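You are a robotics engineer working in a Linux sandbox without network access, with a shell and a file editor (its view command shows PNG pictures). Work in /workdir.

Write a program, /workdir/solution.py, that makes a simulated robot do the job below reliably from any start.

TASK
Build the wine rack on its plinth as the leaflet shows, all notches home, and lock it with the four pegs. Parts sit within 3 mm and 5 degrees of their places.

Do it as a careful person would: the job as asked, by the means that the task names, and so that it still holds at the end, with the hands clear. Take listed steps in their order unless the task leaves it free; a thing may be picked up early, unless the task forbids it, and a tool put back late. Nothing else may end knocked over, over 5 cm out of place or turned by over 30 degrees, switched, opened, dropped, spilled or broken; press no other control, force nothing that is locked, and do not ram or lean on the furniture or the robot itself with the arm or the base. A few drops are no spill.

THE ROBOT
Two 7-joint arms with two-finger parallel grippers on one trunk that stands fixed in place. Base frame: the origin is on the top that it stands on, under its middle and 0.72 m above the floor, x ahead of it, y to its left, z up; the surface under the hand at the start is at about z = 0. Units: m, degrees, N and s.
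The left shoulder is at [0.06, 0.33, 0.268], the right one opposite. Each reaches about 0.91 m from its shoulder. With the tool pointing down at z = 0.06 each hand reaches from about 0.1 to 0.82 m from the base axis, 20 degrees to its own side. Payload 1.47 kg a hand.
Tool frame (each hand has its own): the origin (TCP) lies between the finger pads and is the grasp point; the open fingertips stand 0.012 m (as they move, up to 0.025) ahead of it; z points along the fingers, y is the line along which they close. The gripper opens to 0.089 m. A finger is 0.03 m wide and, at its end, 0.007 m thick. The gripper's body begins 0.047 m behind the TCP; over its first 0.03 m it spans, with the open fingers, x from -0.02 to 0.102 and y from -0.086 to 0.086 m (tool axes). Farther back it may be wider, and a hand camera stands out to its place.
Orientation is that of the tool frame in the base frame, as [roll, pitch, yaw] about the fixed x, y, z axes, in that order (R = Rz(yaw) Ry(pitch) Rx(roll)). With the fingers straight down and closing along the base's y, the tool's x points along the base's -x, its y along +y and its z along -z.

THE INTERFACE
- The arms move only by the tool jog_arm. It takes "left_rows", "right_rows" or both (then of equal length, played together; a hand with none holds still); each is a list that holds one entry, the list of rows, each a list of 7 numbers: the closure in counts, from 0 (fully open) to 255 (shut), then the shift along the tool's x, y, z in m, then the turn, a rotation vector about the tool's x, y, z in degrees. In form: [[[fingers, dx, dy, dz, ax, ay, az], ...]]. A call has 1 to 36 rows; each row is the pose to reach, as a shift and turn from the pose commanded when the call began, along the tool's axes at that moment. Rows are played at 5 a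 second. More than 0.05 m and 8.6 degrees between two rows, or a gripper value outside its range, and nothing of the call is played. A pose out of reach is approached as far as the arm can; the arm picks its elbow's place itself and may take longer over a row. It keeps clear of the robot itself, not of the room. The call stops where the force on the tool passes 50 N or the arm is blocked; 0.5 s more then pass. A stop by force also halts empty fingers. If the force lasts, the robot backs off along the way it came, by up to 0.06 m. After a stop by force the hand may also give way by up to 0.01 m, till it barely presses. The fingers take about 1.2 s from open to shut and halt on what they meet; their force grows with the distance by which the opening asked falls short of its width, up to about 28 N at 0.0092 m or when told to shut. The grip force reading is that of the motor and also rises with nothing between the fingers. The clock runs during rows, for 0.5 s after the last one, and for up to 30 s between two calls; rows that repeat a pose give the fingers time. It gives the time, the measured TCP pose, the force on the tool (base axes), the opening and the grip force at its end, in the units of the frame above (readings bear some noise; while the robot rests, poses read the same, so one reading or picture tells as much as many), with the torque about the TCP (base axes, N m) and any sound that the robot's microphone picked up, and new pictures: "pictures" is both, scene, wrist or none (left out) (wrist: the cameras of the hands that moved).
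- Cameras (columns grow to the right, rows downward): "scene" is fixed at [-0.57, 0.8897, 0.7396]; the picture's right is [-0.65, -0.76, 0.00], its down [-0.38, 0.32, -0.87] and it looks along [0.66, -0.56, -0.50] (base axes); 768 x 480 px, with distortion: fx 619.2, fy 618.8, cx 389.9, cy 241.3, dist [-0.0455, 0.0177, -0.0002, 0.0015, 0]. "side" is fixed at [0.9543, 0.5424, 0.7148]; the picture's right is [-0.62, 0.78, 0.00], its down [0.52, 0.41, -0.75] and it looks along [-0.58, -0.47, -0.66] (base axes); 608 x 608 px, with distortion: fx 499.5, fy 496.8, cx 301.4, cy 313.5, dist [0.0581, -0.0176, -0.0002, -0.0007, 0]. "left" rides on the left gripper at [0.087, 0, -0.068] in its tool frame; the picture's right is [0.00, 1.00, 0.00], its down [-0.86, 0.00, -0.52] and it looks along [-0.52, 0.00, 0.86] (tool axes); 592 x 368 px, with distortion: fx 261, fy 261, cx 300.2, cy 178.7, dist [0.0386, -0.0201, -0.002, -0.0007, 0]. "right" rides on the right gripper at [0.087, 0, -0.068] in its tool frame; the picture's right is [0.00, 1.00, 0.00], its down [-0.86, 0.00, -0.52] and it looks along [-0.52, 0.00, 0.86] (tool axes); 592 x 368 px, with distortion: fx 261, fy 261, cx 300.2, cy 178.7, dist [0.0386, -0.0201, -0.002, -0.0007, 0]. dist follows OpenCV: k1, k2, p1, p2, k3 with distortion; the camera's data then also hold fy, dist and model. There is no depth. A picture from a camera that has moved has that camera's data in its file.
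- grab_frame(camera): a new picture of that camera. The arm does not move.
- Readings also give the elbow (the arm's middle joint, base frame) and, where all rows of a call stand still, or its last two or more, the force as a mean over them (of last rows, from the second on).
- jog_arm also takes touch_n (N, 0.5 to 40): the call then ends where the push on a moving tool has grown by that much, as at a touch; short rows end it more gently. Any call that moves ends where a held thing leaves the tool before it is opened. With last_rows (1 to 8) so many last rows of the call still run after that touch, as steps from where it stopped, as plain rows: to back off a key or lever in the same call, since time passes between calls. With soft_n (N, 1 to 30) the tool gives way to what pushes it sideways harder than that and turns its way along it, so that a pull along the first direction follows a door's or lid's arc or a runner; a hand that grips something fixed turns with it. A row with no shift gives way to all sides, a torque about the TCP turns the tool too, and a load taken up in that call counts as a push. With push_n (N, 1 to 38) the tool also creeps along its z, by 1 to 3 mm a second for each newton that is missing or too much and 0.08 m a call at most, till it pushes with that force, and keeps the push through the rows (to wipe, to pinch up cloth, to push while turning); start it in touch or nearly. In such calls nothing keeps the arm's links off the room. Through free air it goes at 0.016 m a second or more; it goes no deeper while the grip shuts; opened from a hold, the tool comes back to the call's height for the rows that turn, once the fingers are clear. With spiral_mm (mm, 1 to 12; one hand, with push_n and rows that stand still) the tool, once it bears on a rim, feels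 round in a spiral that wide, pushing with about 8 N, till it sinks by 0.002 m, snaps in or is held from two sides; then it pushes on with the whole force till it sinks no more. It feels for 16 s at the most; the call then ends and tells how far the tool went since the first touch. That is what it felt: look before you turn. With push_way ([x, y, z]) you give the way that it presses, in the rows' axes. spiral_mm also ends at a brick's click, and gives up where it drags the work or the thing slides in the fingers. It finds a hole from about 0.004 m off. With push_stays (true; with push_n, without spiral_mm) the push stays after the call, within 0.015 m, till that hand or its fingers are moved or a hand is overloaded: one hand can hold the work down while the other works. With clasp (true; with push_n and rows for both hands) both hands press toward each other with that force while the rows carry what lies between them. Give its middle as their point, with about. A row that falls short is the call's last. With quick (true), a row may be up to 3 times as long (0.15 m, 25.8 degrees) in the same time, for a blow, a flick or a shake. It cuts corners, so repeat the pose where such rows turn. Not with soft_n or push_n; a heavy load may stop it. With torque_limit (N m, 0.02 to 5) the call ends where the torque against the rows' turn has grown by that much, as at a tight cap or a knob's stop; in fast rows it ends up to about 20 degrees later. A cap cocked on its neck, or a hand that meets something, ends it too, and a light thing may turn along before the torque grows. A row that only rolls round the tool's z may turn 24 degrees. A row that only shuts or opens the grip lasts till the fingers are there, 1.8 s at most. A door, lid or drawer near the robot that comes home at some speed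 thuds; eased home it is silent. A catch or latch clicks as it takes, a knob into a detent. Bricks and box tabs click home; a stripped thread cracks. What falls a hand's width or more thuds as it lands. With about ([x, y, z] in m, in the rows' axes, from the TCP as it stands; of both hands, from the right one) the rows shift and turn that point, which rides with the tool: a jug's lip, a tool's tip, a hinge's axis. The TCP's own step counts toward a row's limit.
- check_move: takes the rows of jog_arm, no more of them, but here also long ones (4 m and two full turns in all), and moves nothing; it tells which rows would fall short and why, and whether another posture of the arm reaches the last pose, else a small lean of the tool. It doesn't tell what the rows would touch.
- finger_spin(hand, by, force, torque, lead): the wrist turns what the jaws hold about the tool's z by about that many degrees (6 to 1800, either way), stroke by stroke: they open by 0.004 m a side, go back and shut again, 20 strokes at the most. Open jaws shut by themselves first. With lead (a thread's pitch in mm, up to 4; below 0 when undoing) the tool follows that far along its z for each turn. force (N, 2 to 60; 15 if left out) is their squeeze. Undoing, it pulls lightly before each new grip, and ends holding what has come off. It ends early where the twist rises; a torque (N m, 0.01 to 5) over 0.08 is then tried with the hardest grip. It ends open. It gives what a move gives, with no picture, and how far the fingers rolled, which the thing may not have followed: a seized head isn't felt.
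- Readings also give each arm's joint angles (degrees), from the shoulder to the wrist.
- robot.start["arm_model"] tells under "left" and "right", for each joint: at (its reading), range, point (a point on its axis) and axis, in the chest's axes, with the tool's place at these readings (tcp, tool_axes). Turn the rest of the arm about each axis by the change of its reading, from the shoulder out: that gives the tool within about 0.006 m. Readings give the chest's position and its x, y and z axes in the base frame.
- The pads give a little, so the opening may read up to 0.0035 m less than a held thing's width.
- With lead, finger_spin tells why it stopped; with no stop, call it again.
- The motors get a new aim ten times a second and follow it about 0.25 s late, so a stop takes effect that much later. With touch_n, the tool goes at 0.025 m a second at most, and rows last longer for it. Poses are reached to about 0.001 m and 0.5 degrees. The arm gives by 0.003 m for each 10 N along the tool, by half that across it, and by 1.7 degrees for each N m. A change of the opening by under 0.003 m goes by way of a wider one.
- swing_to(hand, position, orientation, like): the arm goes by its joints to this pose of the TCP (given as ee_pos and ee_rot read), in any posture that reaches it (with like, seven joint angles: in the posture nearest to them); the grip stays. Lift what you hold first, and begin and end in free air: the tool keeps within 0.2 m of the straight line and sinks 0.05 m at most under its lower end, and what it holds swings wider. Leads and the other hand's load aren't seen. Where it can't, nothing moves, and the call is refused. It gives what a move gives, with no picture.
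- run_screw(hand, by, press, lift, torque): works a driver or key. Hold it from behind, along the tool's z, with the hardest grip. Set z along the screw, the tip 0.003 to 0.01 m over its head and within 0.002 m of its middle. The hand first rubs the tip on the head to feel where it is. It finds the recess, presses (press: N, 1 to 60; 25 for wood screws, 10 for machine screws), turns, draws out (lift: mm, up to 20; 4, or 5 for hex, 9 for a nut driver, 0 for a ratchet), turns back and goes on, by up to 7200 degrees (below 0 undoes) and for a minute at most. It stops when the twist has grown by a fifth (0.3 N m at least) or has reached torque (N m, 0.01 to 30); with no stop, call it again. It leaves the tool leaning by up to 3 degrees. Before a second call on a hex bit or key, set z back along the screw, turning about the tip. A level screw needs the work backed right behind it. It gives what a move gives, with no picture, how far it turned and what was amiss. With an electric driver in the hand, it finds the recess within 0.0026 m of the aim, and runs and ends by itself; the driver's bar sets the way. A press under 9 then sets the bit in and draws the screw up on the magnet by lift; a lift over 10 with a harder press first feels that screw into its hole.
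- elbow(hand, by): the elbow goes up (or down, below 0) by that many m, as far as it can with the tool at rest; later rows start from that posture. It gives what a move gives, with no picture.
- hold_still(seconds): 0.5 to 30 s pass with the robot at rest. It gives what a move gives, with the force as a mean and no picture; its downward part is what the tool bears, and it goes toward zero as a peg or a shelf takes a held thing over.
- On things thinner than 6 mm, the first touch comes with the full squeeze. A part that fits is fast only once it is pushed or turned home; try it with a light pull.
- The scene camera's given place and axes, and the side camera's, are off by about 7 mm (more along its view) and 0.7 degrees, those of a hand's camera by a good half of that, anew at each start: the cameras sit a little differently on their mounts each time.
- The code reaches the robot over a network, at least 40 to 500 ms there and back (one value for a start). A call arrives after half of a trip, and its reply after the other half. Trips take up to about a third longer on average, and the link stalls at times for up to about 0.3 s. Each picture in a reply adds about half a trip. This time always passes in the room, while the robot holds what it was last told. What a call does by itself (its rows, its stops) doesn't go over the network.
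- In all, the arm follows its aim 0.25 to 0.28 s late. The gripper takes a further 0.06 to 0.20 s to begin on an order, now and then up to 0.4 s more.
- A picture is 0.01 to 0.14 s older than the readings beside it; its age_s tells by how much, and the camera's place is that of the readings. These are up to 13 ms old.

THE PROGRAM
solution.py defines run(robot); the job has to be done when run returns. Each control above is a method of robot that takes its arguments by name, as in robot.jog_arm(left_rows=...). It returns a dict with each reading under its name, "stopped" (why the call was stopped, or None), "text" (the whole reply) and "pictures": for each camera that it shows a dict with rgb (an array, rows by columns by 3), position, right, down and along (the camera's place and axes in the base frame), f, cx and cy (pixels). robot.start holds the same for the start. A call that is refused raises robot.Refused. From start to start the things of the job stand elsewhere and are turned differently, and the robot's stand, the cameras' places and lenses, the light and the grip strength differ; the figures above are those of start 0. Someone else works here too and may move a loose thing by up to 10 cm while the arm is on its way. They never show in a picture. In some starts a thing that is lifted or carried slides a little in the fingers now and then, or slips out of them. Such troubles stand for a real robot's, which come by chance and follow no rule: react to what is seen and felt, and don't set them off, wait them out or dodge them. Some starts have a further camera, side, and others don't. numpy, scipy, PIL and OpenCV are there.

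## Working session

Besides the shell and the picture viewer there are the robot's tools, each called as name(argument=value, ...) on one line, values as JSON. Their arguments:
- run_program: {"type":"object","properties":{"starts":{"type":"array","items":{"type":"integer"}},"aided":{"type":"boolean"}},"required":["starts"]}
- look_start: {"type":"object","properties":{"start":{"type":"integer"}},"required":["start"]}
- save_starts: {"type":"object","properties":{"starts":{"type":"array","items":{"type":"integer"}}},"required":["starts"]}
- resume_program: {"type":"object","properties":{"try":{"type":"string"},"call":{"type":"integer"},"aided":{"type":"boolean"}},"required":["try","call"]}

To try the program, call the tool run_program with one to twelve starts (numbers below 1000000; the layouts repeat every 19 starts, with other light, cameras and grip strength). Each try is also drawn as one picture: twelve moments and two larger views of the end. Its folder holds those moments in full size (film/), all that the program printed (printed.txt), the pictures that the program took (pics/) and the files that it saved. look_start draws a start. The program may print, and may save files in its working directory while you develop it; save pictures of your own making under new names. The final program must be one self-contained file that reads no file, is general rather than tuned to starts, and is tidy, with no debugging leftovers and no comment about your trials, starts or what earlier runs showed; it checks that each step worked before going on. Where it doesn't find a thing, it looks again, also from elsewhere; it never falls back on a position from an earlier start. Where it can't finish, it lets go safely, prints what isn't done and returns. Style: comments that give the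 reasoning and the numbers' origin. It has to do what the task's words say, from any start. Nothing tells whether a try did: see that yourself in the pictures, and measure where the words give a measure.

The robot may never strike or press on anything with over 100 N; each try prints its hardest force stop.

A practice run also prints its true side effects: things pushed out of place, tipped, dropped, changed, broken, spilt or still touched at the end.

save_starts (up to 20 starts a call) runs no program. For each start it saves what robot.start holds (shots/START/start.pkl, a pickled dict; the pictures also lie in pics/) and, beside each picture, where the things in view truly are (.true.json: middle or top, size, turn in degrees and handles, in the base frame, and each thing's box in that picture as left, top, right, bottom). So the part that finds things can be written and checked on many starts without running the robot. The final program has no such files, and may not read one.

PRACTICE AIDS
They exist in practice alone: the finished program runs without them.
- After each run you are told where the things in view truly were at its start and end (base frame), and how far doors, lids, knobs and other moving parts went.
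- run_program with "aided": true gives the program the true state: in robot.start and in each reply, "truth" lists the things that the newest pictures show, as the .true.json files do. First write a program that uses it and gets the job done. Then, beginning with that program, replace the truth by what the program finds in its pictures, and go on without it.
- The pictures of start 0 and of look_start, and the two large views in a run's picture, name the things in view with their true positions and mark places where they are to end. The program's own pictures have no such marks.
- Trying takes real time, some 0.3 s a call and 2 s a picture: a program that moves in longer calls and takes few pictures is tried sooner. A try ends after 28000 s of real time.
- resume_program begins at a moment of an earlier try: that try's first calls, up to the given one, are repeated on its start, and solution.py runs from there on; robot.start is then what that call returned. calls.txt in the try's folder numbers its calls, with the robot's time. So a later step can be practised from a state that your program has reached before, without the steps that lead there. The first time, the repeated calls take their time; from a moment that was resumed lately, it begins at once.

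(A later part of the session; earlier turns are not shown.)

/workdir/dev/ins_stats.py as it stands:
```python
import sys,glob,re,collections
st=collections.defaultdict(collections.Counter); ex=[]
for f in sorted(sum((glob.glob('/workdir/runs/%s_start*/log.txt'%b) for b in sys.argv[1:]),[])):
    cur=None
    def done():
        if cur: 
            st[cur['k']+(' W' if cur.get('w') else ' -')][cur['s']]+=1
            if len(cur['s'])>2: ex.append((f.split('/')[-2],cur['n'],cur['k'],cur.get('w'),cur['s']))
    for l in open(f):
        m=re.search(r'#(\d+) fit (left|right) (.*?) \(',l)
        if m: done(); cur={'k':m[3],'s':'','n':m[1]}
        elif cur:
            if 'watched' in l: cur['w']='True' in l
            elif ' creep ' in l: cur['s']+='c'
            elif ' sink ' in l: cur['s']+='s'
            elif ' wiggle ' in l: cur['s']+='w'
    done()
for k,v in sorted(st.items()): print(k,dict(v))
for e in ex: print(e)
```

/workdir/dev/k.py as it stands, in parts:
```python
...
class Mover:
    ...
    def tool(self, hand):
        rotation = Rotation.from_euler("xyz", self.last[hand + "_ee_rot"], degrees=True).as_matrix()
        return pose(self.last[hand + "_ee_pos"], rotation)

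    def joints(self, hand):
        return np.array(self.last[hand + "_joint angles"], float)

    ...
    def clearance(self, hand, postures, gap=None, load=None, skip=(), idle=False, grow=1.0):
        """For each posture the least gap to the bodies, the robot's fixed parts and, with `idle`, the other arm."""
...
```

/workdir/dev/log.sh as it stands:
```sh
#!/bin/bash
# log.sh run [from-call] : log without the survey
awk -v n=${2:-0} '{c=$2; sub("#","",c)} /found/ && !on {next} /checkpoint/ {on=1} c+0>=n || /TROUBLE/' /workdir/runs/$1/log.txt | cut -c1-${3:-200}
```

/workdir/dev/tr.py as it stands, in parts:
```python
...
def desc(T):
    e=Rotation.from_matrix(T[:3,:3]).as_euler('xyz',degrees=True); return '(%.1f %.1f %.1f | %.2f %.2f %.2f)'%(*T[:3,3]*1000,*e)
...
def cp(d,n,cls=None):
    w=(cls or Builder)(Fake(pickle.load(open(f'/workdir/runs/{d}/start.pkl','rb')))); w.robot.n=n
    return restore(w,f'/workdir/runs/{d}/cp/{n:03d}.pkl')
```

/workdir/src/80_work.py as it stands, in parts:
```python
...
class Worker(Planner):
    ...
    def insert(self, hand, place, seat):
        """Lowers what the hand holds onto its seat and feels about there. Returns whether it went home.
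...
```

```bash
cd /workdir && python3 dev/ins_stats.py 021 | head -14; grep -c refused runs/021_*/log.txt; grep TROUBLE runs/021_*/log.txt | cut -c1-170; dev/log.sh 021_start23 0 190 | grep -v "review\|checkp" | sed -n 20,62p
```

```text
peg - {'cswswswswswswscswswswswswswscswswswswswsws': 1}
peg W {'cs': 39, 'csss': 1}
rail W {'cs': 50, 'csws': 10}
runner W {'cs': 17, 'csws': 2, 'cswsws': 1}
side panel W {'cs': 29, 'csws': 10, 'cswsws': 1}
top bar W {'cs': 18, 'csws': 2}
('021_start22', '176', 'runner', True, 'csws')
('021_start22', '570', 'peg', True, 'csss')
('021_start23', '343', 'rail', True, 'csws')
('021_start23', '576', 'top bar', True, 'csws')
('021_start24', '201', 'side panel', True, 'csws')
('021_start24', '232', 'side panel', True, 'csws')
('021_start24', '347', 'side panel', True, 'csws')
('021_start24', '372', 'rail', True, 'csws')
runs/021_start21/log.txt:0
runs/021_start22/log.txt:0
runs/021_start23/log.txt:3
runs/021_start24/log.txt:0
runs/021_start25/log.txt:0
runs/021_start26/log.txt:0
runs/021_start27/log.txt:0
runs/021_start28/log.txt:0
runs/021_start29/log.txt:0
runs/021_start30/log.txt:2
runs/021_start31/log.txt:2
runs/021_start32/log.txt:0
runs/021_start22/log.txt:       TROUBLE no free way for the left arm
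runs/021_start23/log.txt:       TROUBLE the fingers did not get to the runner at (0.095, -0.243, 0.015): out of reach
runs/021_start23/log.txt:       TROUBLE the fingers did not get to the runner at (0.091, -0.244, 0.015): out of reach
runs/021_start23/log.txt:       TROUBLE the right arm did not get to its posture: None
runs/021_start23/log.txt:       TROUBLE no free way for the left arm
runs/021_start23/log.txt:       TROUBLE no free way for the left arm
runs/021_start23/log.txt:       TROUBLE the rail at (0.204, 0.283, 0.028) is caught on something
runs/021_start24/log.txt:       TROUBLE the peg does not go in
runs/021_start24/log.txt:       TROUBLE no free way for the left arm
runs/021_start24/log.txt:       TROUBLE no free way for the left arm
runs/021_start24/log.txt:       TROUBLE no free way for the left arm
runs/021_start27/log.txt:       TROUBLE no free way for the right arm
runs/021_start27/log.txt:       TROUBLE no free way for the right arm
runs/021_start28/log.txt:       TROUBLE no free way for the left arm
runs/021_start28/log.txt:       TROUBLE no free way for the left arm
runs/021_start31/log.txt:       TROUBLE no free way for the right arm
runs/021_start31/log.txt:       TROUBLE the side panel at (0.431, 0.386, 0.194) slipped out of the left hand
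 274.8 #137   measure runner 0.738 90 0.549 (-0.3 -0.2 -0.2 | 0.03 0.11 0.01)
 277.1 #138   down out of reach (-0.5 -0.3 -30.9 | 0.03 0.23 0.04) [-0.5 -0.4 -0.3]
       TROUBLE the fingers did not get to the runner at (0.095, -0.243, 0.015): out of reach
 334.1 #167 tumbled runner 40 0.784 0.723 236 0.697 (94.1 -243.6 30.3 | 179.46 0.19 12.22)
 334.1 #167 found runner at (0.094, -0.244, 0.015) 0.723 0.708 278
 334.1 #167 take right runner at (0.094, -0.244, 0.015) 19.399 (16.1 0.0 -2.8 | 0.00 -40.00 0.00) 0.028 (94.1 -243.6 30.3 | 179.36 0.17 12.24)
 356.0 #170   measure runner 0.782 61 0.563 (-2.3 -0.1 0.3 | 0.01 -0.13 -0.09)
 357.8 #172   measure runner 0.750 122 0.475 (-0.2 -0.1 0.3 | 0.10 -0.05 0.05)
 361.7 #174   down out of reach (0.1 1.1 -18.4 | 0.01 -0.05 0.03) [-0.2  0.2  0.4]
       TROUBLE the fingers did not get to the runner at (0.091, -0.244, 0.015): out of reach
       TROUBLE the right arm did not get to its posture: None
 416.9 #204 tumbled runner 10 0.797 0.729 297 0.672 (94.3 -244.0 0.2 | -0.91 -0.03 12.39)
 416.9 #204 found runner at (0.094, -0.244, 0.015) 0.729 0.726 308
 416.9 #204 take right runner at (0.094, -0.244, 0.015) 11.522 (26.2 5.0 39.0 | 160.42 22.76 -7.83) 0.036 (94.3 -244.0 0.2 | -0.93 -0.04 12.38)
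 436.7 #207   measure runner 0.685 84 0.531 (0.1 -0.1 -0.2 | 0.28 0.16 0.02)
 438.5 #209   measure runner 0.686 157 0.545 (-0.7 0.2 -0.4 | 0.30 0.23 -0.09)
 442.9 #211   down None (0.4 -0.7 0.8 | -0.17 -0.16 -0.26) [-0.2 -0.7 -0.6]
 444.7 #212   shut 0.014 24.000 (0.4 -0.9 0.6 | -0.07 0.03 -0.19) [0.7 0.6 0.3]
 446.1 #213   lift None 0.014 [-0.3 -1.2 -0.2] -0.034
 448.5 #214   lift None 0.014 [-0.4  0.3  0.5] -0.012
 448.5 #214 fit right runner (-148.0 0.0 13.0 | 0.00 0.00 90.00) [ 54.0801  28.5556   0.     100.6813  -3.4082  74.3219  -6.1206]
       TROUBLE no free way for the left arm
       TROUBLE no free way for the left arm
 466.8 #218   watched True [ 84.  -10.3   3.7 143.3 -45.2  63.9 -53.7]
 466.8 #220   measure plinth 0.578 219 0.542 (-0.9 -0.1 -0.3 | -0.10 -0.09 -0.11)
 466.8 #220   measure runner 0.661 93 0.613 (1.1 -0.1 1.0 | -0.08 -0.43 0.01)
 466.8 #220   measure runner 0.651 131 0.593 (-0.5 -0.0 0.2 | 0.00 0.06 -0.35)
 466.8 #220   in hand (-8.2 0.0 46.4 | 180.00 23.97 0.00) (-8.1 0.2 45.0 | -179.92 24.34 0.37)
 471.7 #223   creep (0.5 1.0 10.9 | -0.08 -0.01 0.15) [-0.2 -0.3 -1.7] [ 0.02 -0.01  0.03]
 474.1 #224   sink (0.4 0.3 0.8 | -0.08 0.09 0.05) [ 0.3 -0.3  1.3] [-0.08  0.1  -0.05] True
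 477.8 #228   measure plinth 0.613 407 0.531 (0.4 -0.6 0.5 | -0.13 0.09 0.07)
 477.8 #228   measure runner 0.691 157 0.598 (0.5 0.0 -0.2 | 0.31 0.14 0.11)
 477.8 #228 take left rail at (0.435, 0.339, 0.027) 1.579 (0.0 0.0 30.1 | 180.00 0.00 0.00) 0.030 (435.4 339.4 4.9 | 0.00 -0.10 -89.88)
 488.8 #233   measure rail 0.831 102 0.748 (-0.4 -1.6 -0.1 | -0.01 0.03 -0.14)
 490.5 #235   measure rail 0.812 196 0.645 (-0.1 0.0 0.0 | -0.06 0.00 0.03)
 494.8 #237   down None (0.4 -1.2 0.8 | -0.23 -0.07 0.01) [ 0.2  0.  -0.7]
 496.6 #238   shut 0.014 23.900 (0.4 -0.8 0.8 | -0.33 -0.07 0.01) [-1.8 -0.2 -0.4]
 498.0 #239   lift None 0.014 [-0.5 -0.3 -0.1] -0.000
 501.4 #240   lift None 0.014 [-0.3  0.3 -0.1] -0.000
 501.4 #240 fit left rail (0.0 65.0 22.0 | 0.00 0.00 0.00) [ 36.4593  22.1985   0.     110.0107  -0.0153  47.6804   8.2763]
 513.5 #246   watched True [  0.1   9.   -2.9 137.3  76.5  68.2 137.8]
 513.5 #248   measure plinth 0.711 139 0.667 (-0.8 0.2 0.1 | -0.07 0.07 0.04)
 513.5 #248   measure rail 0.786 84 0.759 (0.1 0.1 1.0 | 0.14 -0.11 -0.11)
```

```bash
cd /workdir && dev/log.sh 021_start23 0 210 | grep -v "review" | sed -n 17,26p;  grep -n "refused" runs/021_start23/log.txt runs/021_start30/log.txt runs/021_start31/log.txt | cut -c1-240; echo; dev/log.sh 021_start24 0 170 | grep -v "review\|measure plinth" | awk '/fit .* peg/{on=1} on' | awk '/watched False/{on=1;print prev2; print prev} {prev2=prev;prev=$0} on' | head -70
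```

```text
 247.7 #125   sink (-0.0 -0.2 0.2 | 0.15 0.10 -0.16) [-0.5  0.5  0.7] [ 0.03  0.04 -0.02] True
 251.6 #129   measure plinth 0.738 203 0.698 (-0.1 0.1 0.1 | -0.03 0.02 -0.17)
 251.6 #129   measure runner 0.720 151 0.614 (-0.2 -0.2 -0.1 | -0.26 -0.00 0.14)
 251.6 #129 == checkpoint 1 cpu 33
 251.6 #129 take right runner at (0.094, -0.244, 0.015) 10.544 (-1.3 2.6 38.9 | 167.70 35.37 -7.19) 0.033 (94.2 -243.5 0.0 | 0.19 -0.23 12.10)
 273.1 #135   measure runner 0.733 45 0.514 (0.6 0.3 -0.0 | 0.02 0.36 0.23)
 274.8 #137   measure runner 0.738 90 0.549 (-0.3 -0.2 -0.2 | 0.03 0.11 0.01)
 277.1 #138   down out of reach (-0.5 -0.3 -30.9 | 0.03 0.23 0.04) [-0.5 -0.4 -0.3]
       TROUBLE the fingers did not get to the runner at (0.095, -0.243, 0.015): out of reach
 277.1 #138 == checkpoint 1 cpu 44
runs/021_start23/log.txt:417:1208.9 #634   refused [ 12.4 -30.4   0.4  45.5  -1.7 129.8 101.2] [-10. -30.   0.  45.   0. 130. 100.]
runs/021_start23/log.txt:418:1208.9 #635   refused [ 12.4 -30.4   0.4  45.5  -1.7 129.8 101.2] [  1.2  -30.2    0.2   45.25  -0.85 129.9  100.6 ]
runs/021_start23/log.txt:419:1211.2 #637   refused [  1.2  -30.2    0.2   45.25  -0.85 129.9  100.6 ] [-10. -30.   0.  45.   0. 130. 100.]
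runs/021_start30/log.txt:410:1161.4 #617   refused [-17.0911  22.1796   0.      81.3908  59.5167 119.5731 -65.0504] [ -17.1882   49.3593   -0.       77.7815   93.0556  139.1463 -114.5672]
runs/021_start30/log.txt:411:1163.3 #619   refused [-17.1396  35.7695   0.      79.5862  76.2862 129.3597 -89.8088] [ -17.1882   49.3593   -0.       77.7815   93.0556  139.1463 -114.5672]
runs/021_start31/log.txt:440: 987.0 #609   refused [-15.2075  10.       0.      60.      57.5234 110.     -99.7894] [ -24.0149   38.2305   -0.       88.7023   91.3468  122.5765 -121.9788]
runs/021_start31/log.txt:441: 988.3 #611   refused [ -19.6112   24.1152    0.       74.3512   74.4351  116.2882 -110.8841] [ -24.0149   38.2305   -0.       88.7023   91.3468  122.5765 -121.9788]

 824.0 #520 == checkpoint 15 cpu 82
 824.0 #520 fit right peg (148.0 -65.0 311.0 | 0.00 0.00 -60.00) [ 79.8127  27.464    0.      76.604  -46.2096 134.3651 131.7156]
 833.8 #525   watched False [  9.9 -29.7   0.1  44.4  -0.1 130.4  30. ]
 833.8 #526   measure peg 0.623 30 0.581 (0.2 1.6 -5.0 | 0.09 -0.04 0.01)
 833.8 #526   measure peg 0.617 30 0.589 (0.1 0.8 -1.5 | 0.04 -0.03 0.02)
 833.8 #526   in hand (0.1 -0.1 25.6 | 108.09 -6.64 88.62) (-5.3 -0.1 29.9 | 108.23 -6.66 88.54)
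 833.8 #526   measure top bar 0.733 67 0.579 (-0.1 0.1 0.0 | 0.15 -0.00 0.02)
 839.9 #529   creep (0.1 0.0 25.5 | 0.11 0.35 -0.00) [-0.5 -0.5 -0.5] [-0.04  0.01  0.  ]
 841.9 #530   sink (0.2 -0.3 17.2 | 0.01 0.42 0.09) [0.  0.5 1. ] [-0.01 -0.03 -0.01] True
 844.9 #531   wiggle (0.2 0.1 17.0 | -0.14 -0.26 -0.00) [-0.1 -0.2  2.7] [-0.07 -0.01 -0.01] None
 846.2 #532   sink (0.5 0.0 17.0 | -0.14 -0.29 0.00) [ 0.  -0.3  1.7] [-0.03 -0.02  0.04] True
 849.2 #533   wiggle (-0.3 0.9 17.0 | 0.29 0.15 -0.07) [ 0.9 -1.1  5.5] [-0.15 -0.08  0.04] None
 850.5 #534   sink (-0.3 1.3 17.0 | 0.08 0.01 -0.05) [1.1 0.2 2.2] [-0.03 -0.06 -0.02] True
 853.5 #535   wiggle (0.1 -0.1 17.2 | 0.28 0.06 -0.06) [0.4 0.2 4.4] [-0.1  -0.05 -0.01] None
 854.8 #536   sink (0.3 -0.1 17.3 | 0.17 -0.06 -0.04) [ 0.8 -1.   2.1] [-0.06 -0.05  0.04] True
 857.8 #537   wiggle (-0.4 -0.3 17.3 | 0.18 0.03 -0.05) [1.3 0.2 4.1] [-0.1  -0.06  0.01] None
 859.0 #538   sink (-0.0 -0.3 17.2 | -0.11 0.12 -0.06) [-1.  -0.7  1.3] [0.01 0.   0.01] True
 862.0 #539   wiggle (0.5 0.4 17.0 | 0.09 0.13 -0.07) [ 0.8 -0.5  3.6] [-0.07 -0.02 -0.02] None
 863.3 #540   sink (0.7 0.3 17.0 | -0.02 0.11 -0.06) [ 0.2 -1.4  1.7] [-0.04 -0.04 -0.01] True
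 866.3 #541   wiggle (-0.7 -0.1 16.8 | 0.18 0.09 -0.06) [0.  0.5 4.2] [-0.1  -0.04  0.01] None
 867.5 #542   sink (-0.5 -0.2 16.8 | 0.08 0.10 -0.06) [ 0.  -0.2  2.4] [-0.03 -0.03  0.03] True
 869.2 #544   measure peg 0.594 31 0.576 (0.2 -0.5 0.8 | -0.02 -0.27 -0.12)
 869.2 #544   measure peg 0.609 31 0.573 (-0.0 -0.2 0.4 | 0.00 -0.12 0.00)
 869.2 #544   in hand (-5.3 -0.1 29.9 | 108.23 -6.66 88.54) (-4.4 0.1 28.8 | 108.25 -6.42 88.21)
 869.2 #544   measure top bar 0.720 66 0.599 (0.0 0.2 0.0 | 0.15 0.00 -0.02)
 872.6 #547   creep (0.5 -0.3 25.6 | -0.11 0.02 0.21) [ 1.1 -0.5  0.4] [-0.04 -0.04  0.03]
 874.7 #548   sink (0.1 -1.3 17.9 | -0.10 0.11 0.40) [-0.1 -0.3  1.1] [-0.04 -0.05  0.  ] True
 877.7 #549   wiggle (-0.8 0.1 18.0 | 0.19 0.02 0.01) [0.2 0.6 3.2] [-0.04 -0.03  0.04] None
 879.0 #550   sink (-0.5 -0.0 18.0 | 0.41 0.19 -0.12) [0.7 0.1 2.2] [-0.04 -0.04  0.02] True
 882.0 #551   wiggle (-0.0 0.4 17.9 | -0.01 -0.02 -0.18) [ 1.  -0.5  2.8] [-0.07 -0.04 -0.03] None
 883.2 #552   sink (0.1 0.6 17.9 | -0.22 -0.10 -0.17) [0.6 0.1 0.9] [-0.04 -0.06  0.01] True
 886.2 #553   wiggle (0.4 0.1 17.8 | 0.09 -0.06 -0.18) [ 0.8 -1.   3.5] [-0.12 -0.07 -0.02] None
 887.5 #554   sink (0.5 0.1 18.0 | -0.12 -0.11 -0.17) [-1.2 -0.2  1.9] [-0.1  -0.04  0.03] True
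 890.5 #555   wiggle (0.2 -0.1 18.0 | 0.09 -0.03 0.32) [ 0.5 -0.5  3.4] [-0.12 -0.08 -0.04] None
 891.7 #556   sink (0.4 0.1 18.0 | -0.11 -0.07 0.33) [ 0.9 -0.7  1.8] [-0.04 -0.04 -0.01] True
 894.7 #557   wiggle (0.1 0.2 18.0 | 0.19 -0.01 -0.19) [ 0.7 -1.   4.1] [-0.15 -0.11  0.  ] None
 895.9 #558   sink (0.4 0.3 18.0 | -0.01 -0.05 -0.18) [ 1.  -0.4  1.5] [-0.05  0.    0.02] True
 898.9 #559   wiggle (0.1 0.1 17.9 | 0.40 0.03 0.20) [ 0.9 -0.5  3.4] [-0.07 -0.09  0.03] None
 900.1 #560   sink (0.2 0.2 18.0 | 0.28 -0.11 0.22) [0.3 0.3 1.9] [-0.06 -0.01 -0.02] True
 901.7 #562   measure peg 0.632 30 0.586 (-0.1 -0.3 0.4 | -0.01 -0.07 0.03)
 901.7 #562   measure peg 0.633 30 0.587 (-0.0 -0.1 0.3 | -0.03 -0.05 0.02)
 901.7 #562   in hand (-4.4 0.1 28.8 | 108.25 -6.42 88.21) (-3.9 0.1 28.3 | 108.22 -6.44 88.08)
 901.7 #562   measure top bar 0.744 66 0.630 (0.1 0.1 -0.0 | 0.18 0.00 -0.03)
 905.1 #565   creep (-0.5 -1.4 26.2 | 0.12 -0.21 -0.00) [-0.5 -0.7 -0.1] [ 0.02  0.04 -0.01]
 907.1 #566   sink (-0.4 -1.1 18.9 | 0.13 -0.15 -0.01) [0.1 0.8 1.3] [ 0.   -0.09  0.  ] True
 910.1 #567   wiggle (0.1 0.9 18.5 | -0.03 0.27 0.02) [ 0.6 -0.2  2.9] [-0.08 -0.01 -0.03] None
 911.3 #568   sink (0.0 0.8 18.5 | -0.13 0.28 0.02) [-0.4  0.5  1.6] [-0.03 -0.01  0.02] True
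 914.3 #569   wiggle (0.1 0.2 18.7 | 0.44 -0.09 -0.03) [0.9 0.  3.6] [-0.12 -0.05  0.03] None
 915.5 #570   sink (0.1 0.2 18.8 | 0.54 -0.07 -0.13) [1.1 0.3 2.3] [-0.05 -0.03  0.02] True
 918.5 #571   wiggle (-0.7 -0.9 18.5 | -0.35 0.08 -0.14) [0.6 0.1 2.4] [-0.05 -0.08  0.02] None
 919.8 #572   sink (-0.4 -0.8 18.5 | -0.34 0.15 -0.15) [ 0.5 -0.1  0.5] [-0.05 -0.01 -0.01] True
 922.8 #573   wiggle (-0.2 -0.4 18.6 | -0.08 -0.20 0.30) [ 0.9 -1.   2.3] [-0.1  -0.06  0.04] None
 923.9 #574   sink (0.3 -0.4 18.7 | -0.19 -0.31 0.32) [ 0.  -0.5  1.9] [-0.06 -0.01 -0.02] True
 926.9 #575   wiggle (0.3 0.5 18.5 | 0.15 0.09 0.05) [ 1.2 -0.9  2.6] [-0.07 -0.08  0.03] None
 928.1 #576   sink (0.6 0.5 18.5 | -0.06 0.02 0.06) [ 0.5 -0.5  1.5] [-0.01 -0.06  0.02] True
 931.1 #577   wiggle (0.2 -0.2 18.8 | 0.04 0.01 0.06) [-0.3 -0.4  4.3] [-0.06 -0.03 -0.02] None
 932.4 #578   sink (0.1 -0.4 18.8 | 0.34 -0.02 -0.04) [ 0.1 -0.4  2.4] [-0.05 -0.04 -0.02] True
       TROUBLE the peg does not go in
 934.0 #579 == checkpoint 15 cpu 88
 934.0 #579 fit right peg (148.0 -65.0 311.0 | 0.00 0.00 -30.00) [ 89.1377   4.898    0.     107.8189 -56.4283 113.6573 125.7162]
       TROUBLE no free way for the left arm
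       TROUBLE no free way for the left arm
 948.1 #582   watched True [ 31.7 -67.1   0.2 133.9  16.6  73.9  42.6]
 948.1 #584   measure peg 0.186 9 0.198 (0.1 0.8 1.9 | 0.47 -0.06 -0.00)
 948.1 #584   measure peg 0.618 37 0.565 (-0.2 -1.8 2.9 | -3.00 0.32 -0.02)
 948.1 #584   in hand (-3.9 0.1 28.3 | 108.22 -6.44 88.08) (-1.7 0.1 25.6 | 105.18 -6.52 88.40)
 948.1 #584   measure top bar 0.746 126 0.691 (0.3 -0.1 -0.1 | 0.07 0.00 -0.14)
 951.7 #587   creep (1.1 0.9 25.7 | -0.09 0.01 0.17) [-0.2 -0.3  0. ] [-0.03 -0.01  0.01]
 955.5 #588   sink (0.0 0.4 -4.0 | 0.01 -0.02 0.08) [ 0.1 -0.4  3. ] [-0.09  0.   -0.03] False
 963.9 #592   press (-0.7 -0.1 0.3 | -0.07 0.30 0.26) -0.001 [-0.4 -0.2  0.7]
```

```bash
cd /workdir && sed -n 60,140p dev/tr.py; cat dev/vw.py; python3 - <<'E'
import sys; sys.path.insert(0,'/workdir/dev')
from tr import *
for n in (138,174):
    w=cp('021_start23',n); print(w.last['text'][:900]); print()
    q=w.joints('right'); print(q, w.clearance('right',q), desc(w.tool('right')))
E
```

```text
        x=int(round((a-ur[0])*s));cv2.line(ov,(x,0),(x,9999),(255,255,0),1);cv2.putText(im,str(a),(x+2,10),0,0.35,(255,255,255),1)
    for a in range(int(np.ceil(vr[0]/grid))*grid,vr[1],grid):
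        y=int(round((vr[1]-a)*s));cv2.line(ov,(0,y),(9999,y),(255,255,0),1);cv2.putText(im,str(a),(2,y-2),0,0.35,(255,255,255),1)
    return cv2.addWeighted(im,0.8,ov,0.2,0)
def load0():
    m,cams,views=load(0,['runs/006_start0/log.pkl','runs/003_start0/log.pkl','runs/004_start0/log.pkl']); B=truth(0)
    P,E=pickle.load(open('/workdir/dev/fit0.pkl','rb'))
    for b,(n,T) in zip(B,P): b.pose=T
    for h in HANDS: cams[h].error=E[h]
    return m,cams,views,B
def edge_errors(pairs,shapes,far=0.3):
    # pairs: (view, bodies)
    acc={}
    for v,B in pairs:
        for b in B:
            if b.shape not in shapes: continue
            o=Outline(v,b,B)
            if len(o.marks)<4: continue
            o.measure(3); w,sure=o.wanted(np.zeros(12),1.5)
            for mk,r,wi,si in zip(o.marks,o.rows,w,sure):
                if np.linalg.norm(apply(b.pose,mk[:3])-v.eye)>far or si<0.4: continue
                p=mk[:3].copy(); d=mk[3:6]; sg=np.where(p<0,-1,1); sg[2]=1
                p=p*sg; d=d*sg; ax=np.argmax(abs(d))
                key=(b.shape.name,'xyz'[ax] if abs(d[ax])>0.999 else 'o',*[(int(round(p[i]*1e3)) if i!=ax else -1) if abs(d[ax])>0.999 else int(round(p[i]*100))*10 for i in range(3)])
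                acc.setdefault(key,[]).append(np.r_[r[:3]*sg/1000,wi])
    for key in sorted(acc):
        A=np.array(acc[key])
        if len(A)<12: continue
        N=A[:,:3].T@A[:,:3]+np.eye(3)*0.02*len(A); x=np.linalg.solve(N,A[:,:3].T@A[:,3])
        print(key,len(A),x.round(2),'rms %.2f'%np.std(A[:,3]-A[:,:3]@x))
SHAPES={s.name:s for s in list(KIT)+[BENCH]}
def lay(s): return [Body(SHAPES[n],T) for n,T in pickle.load(open(f'/workdir/dev/lay/{s%19}.pkl','rb'))]
import functools,os
@functools.lru_cache
def pic_files(d):
    ns=sorted(int(os.path.basename(f)[:-4]) for f in glob.glob(d+'/views/*.pkl'))
    fs=sorted((f for f in glob.glob(d+'/pics/*.png') if not os.path.basename(f).startswith('000')),key=lambda f:int(os.path.basename(f).split('_')[0]))
    return dict(zip(ns[::-1],fs[::-1]))
def loadview(d,n,cams=None):
    import os
    x=pickle.load(open(f'{d}/views/{n:03d}.pkl','rb')); v=View.__new__(View); v.__dict__.update({k:y for k,y in x.items() if k!='clear'})
    f=pic_files(d)[n]; v.rgb=cv2.imread(f)[...,::-1].copy()
    v.smooth=cv2.GaussianBlur(v.rgb.astype(np.uint16)*256,(0,0),0.7); v._cells=None
    v.free=cv2.imdecode(x['free'],0) if 'free' in x else 255*np.unpackbits(x['clear'])[:v.rgb.shape[0]*v.rgb.shape[1]].reshape(v.rgb.shape[:2])
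    if cams is not None and v.hand in cams: v.camera=cams[v.hand]
    else:
        v.camera=Camera(); v.camera.error,v.camera.table,m=x['cam']; v.camera.given=[m]; v.camera.known=True
        if cams is not None: cams[v.hand]=v.camera
    v.B=[Body(SHAPES[n_],T) for n_,T in x['bodies']]
    return v
def loadrun(d,ns=None):
    cams={}; ns=ns or sorted(pic_files(d))
    return [loadview(d,n,cams) for n in ns[::-1]][::-1]
def crop(v,p,half=40,sc=4,bodies=(),allb=None):
    im=show(v,bodies,sc,allb,mask=False); c=v.project(np.array([p]))[0][0]*sc
    im=cv2.getRectSubPix(im,(2*half*sc,2*half*sc),tuple(map(float,c))); cv2.putText(im,'#%s'%getattr(v,'n',''),(4,14),0,0.5,(0,255,255),1); return im

def top(B,S=260,x0=-0.15,y0=0.85,W=1.7,H=1.25):
    im=np.full((int(H*S),int(W*S),3),255,np.uint8)
    px=lambda p:np.c_[(y0-p[:,1])*S,(H+x0-p[:,0])*S]
    col={'yellow':(40,190,230),'red':(40,60,200),'brown':(40,60,90),'grey':(150,150,150),'white':(230,210,190),'table':(215,230,240)}
    for b in sorted(B,key=lambda b:(b.shape is not BENCH,b.shape.colour!='grey',b.shape is not PLINTH,b.shape is PEG)):
        for i,c in enumerate(apply(b.pose,box_corners(b.shape.boxes))):
            cc=col[b.shape.colour] if b.shape is not PEG else (255,0,0)
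            if b.shape is BENCH and i: cc=(120,200,120)
            if b.shape is BENCH and i==3: continue
            cv2.fillConvexPoly(im,cv2.convexHull((px(c)*16).astype(np.int32)),cc,cv2.LINE_AA,4)
    for y in (.33,-.33):
        c=tuple(px(np.array([[.06,y]]))[0].astype(int).tolist()); cv2.circle(im,c,int(.055*S),(0,0,0),-1); cv2.circle(im,c,int(.71*S),(0,0,0),1)
    cv2.circle(im,tuple(px(np.array([[0,0.]]))[0].astype(int).tolist()),int(.06*S),(0,0,0),-1)
    return im

class _P(pickle.Pickler):
    def __init__(s,f): super().__init__(f); s.objs=[]
    def persistent_id(s,o):
        if isinstance(o,Shape): return ('s',o.name)
        if isinstance(o,Place): return ('p',o.number)
        if isinstance(o,(Body,Camera)):
            if not any(o is x for x in s.objs): s.objs.append(o)
            return (type(o).__name__,[o is x for x in s.objs].index(True))
class _U(pickle.Unpickler):
import sys; sys.path.insert(0,'dev')
from tr import *
def views(run,ns,out='/workdir/v/a.png',cols=2,sc=1):
    vs=loadrun('runs/'+run,ns); ims=[]
    for v in vs:
        im=cv2.resize(v.rgb[...,::-1].copy(),None,fx=sc,fy=sc); cv2.putText(im,'#%d %s'%(v.n,v.hand),(4,14),0,0.5,(0,255,255),1); ims.append(im)
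    return ims
if __name__=='__main__':
    ims=[]
    for run,lo,hi in (('018_start13',182,189),('018_start17',245,253),('018_start5',301,302)):
        ns=[n for n in pic_files('runs/'+run) if lo<=n<=hi]; ims+=views(run,sorted(ns))
    sheet(ims,3)
clock: 277.1
left_ee_pos: [0.4216, 0.3933, 0.392]
left_ee_rot: [-179.8, 0.1, -90.0]
left_wrist_force: [-0.2, -0.1, -0.4]
left_ft_torque: [0.0, 0.01, 0.06]
left_finger_gap: 0.0887
left_grip_force: 0.0
left_joint angles: [-9.5, -20.2, -0.3, 110.3, -0.1, 89.8, -99.8]
left_elbow: [0.0082, 0.3237, 0.5604]
right_ee_pos: [0.1093, -0.233, 0.0635]
right_ee_rot: [168.0, 35.4, 5.3]
right_wrist_force: [-0.5, -0.4, -0.3]
right_ft_torque: [0.02, 0.04, 0.02]
right_finger_gap: 0.0328
right_grip_force: 0.0
right_joint angles: [40.8, -21.6, 1.9, 170.7, 11.8, 67.3, 25.1]
right_elbow: [0.0132, -0.3664, 0.5615]
right hand out of reach, approached as far as the arm can: row 5 (row 5: the arm would meet the robot's body; short by 0.004 m and 0.0 degrees)
right joints allow a turn about the tool's z of: [0.0, 0.0]
chest position: [-0.0001, 0.0, 0.2679]
chest axes: [[1.0, 0.0, 0.0], [0.0, 1.0, 0.0], [0.0, 0.0, 1

[ 40.8 -21.6   1.9 170.7  11.8  67.3  25.1] [0.02257047] (109.3 -233.0 63.5 | 168.00 35.40 5.30)
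clock: 361.7
left_ee_pos: [0.4216, 0.3933, 0.392]
left_ee_rot: [-179.8, 0.1, -90.0]
left_wrist_force: [0.6, -0.2, 0.1]
left_ft_torque: [0.0, -0.02, -0.02]
left_finger_gap: 0.0887
left_grip_force: 0.1
left_joint angles: [-9.5, -20.2, -0.3, 110.3, -0.1, 89.8, -99.8]
left_elbow: [0.0121, 0.3193, 0.5618]
right_ee_pos: [0.1192, -0.2389, 0.0464]
right_ee_rot: [179.3, 40.4, 11.8]
right_wrist_force: [-0.2, 0.2, 0.4]
right_ft_torque: [-0.02, -0.02, 0.03]
right_finger_gap: 0.028
right_grip_force: 0.0
right_joint angles: [30.4, -13.4, 2.3, 169.6, 14.6, 63.4, 9.1]
right_elbow: [0.0431, -0.3387, 0.5652]
right hand out of reach, approached as far as the arm can: row 2 (row 2: the arm would meet the robot's body; short by 0.007 m and 0.0 degrees)
right joints allow a turn about the tool's z of: [50.0, 0.0]
chest position: [-0.0001, 0.0, 0.2679]
chest axes: [[1.0, 0.0, 0.0], [0.0, 1.0, 0.0], [0.0, 0.0, 

[ 30.4 -13.4   2.3 169.6  14.6  63.4   9.1] [0.01835923] (119.2 -238.9 46.4 | 179.30 40.40 11.80)
```

```bash
cd /workdir && wc -l src/*.py && ls dev tries 2>/dev/null | head -100
```

```text
    93 src/10_math.py
    92 src/20_kin.py
   209 src/30_shapes.py
   387 src/40_motion.py
   334 src/50_sight.py
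   205 src/55_find.py
   324 src/60_watch.py
   341 src/70_plan.py
   260 src/80_work.py
   169 src/85_build.py
    11 src/90_run.py
  2425 total
dev:
ba0.py
base0.py
base1.py
build.sh
cal.py
cal0.pkl
cal6.pkl
chk_pegs.py
chk_survey.py
draw.py
final.py
fit0.pkl
ins_stats.py
k.py
kin0.py
lay
log.sh
mast.py
ortho.py
plan_all.py
plan_pegs.py
refresh_lay.py
sheet.py
sim_plan.py
slides.py
sub.py
t_lying.py
t_tumble.py
tr.py
vw.py
why.py
x_build.py
x_common.py
x_drop.py
x_exp.py
x_flat.py
x_survey.py
```

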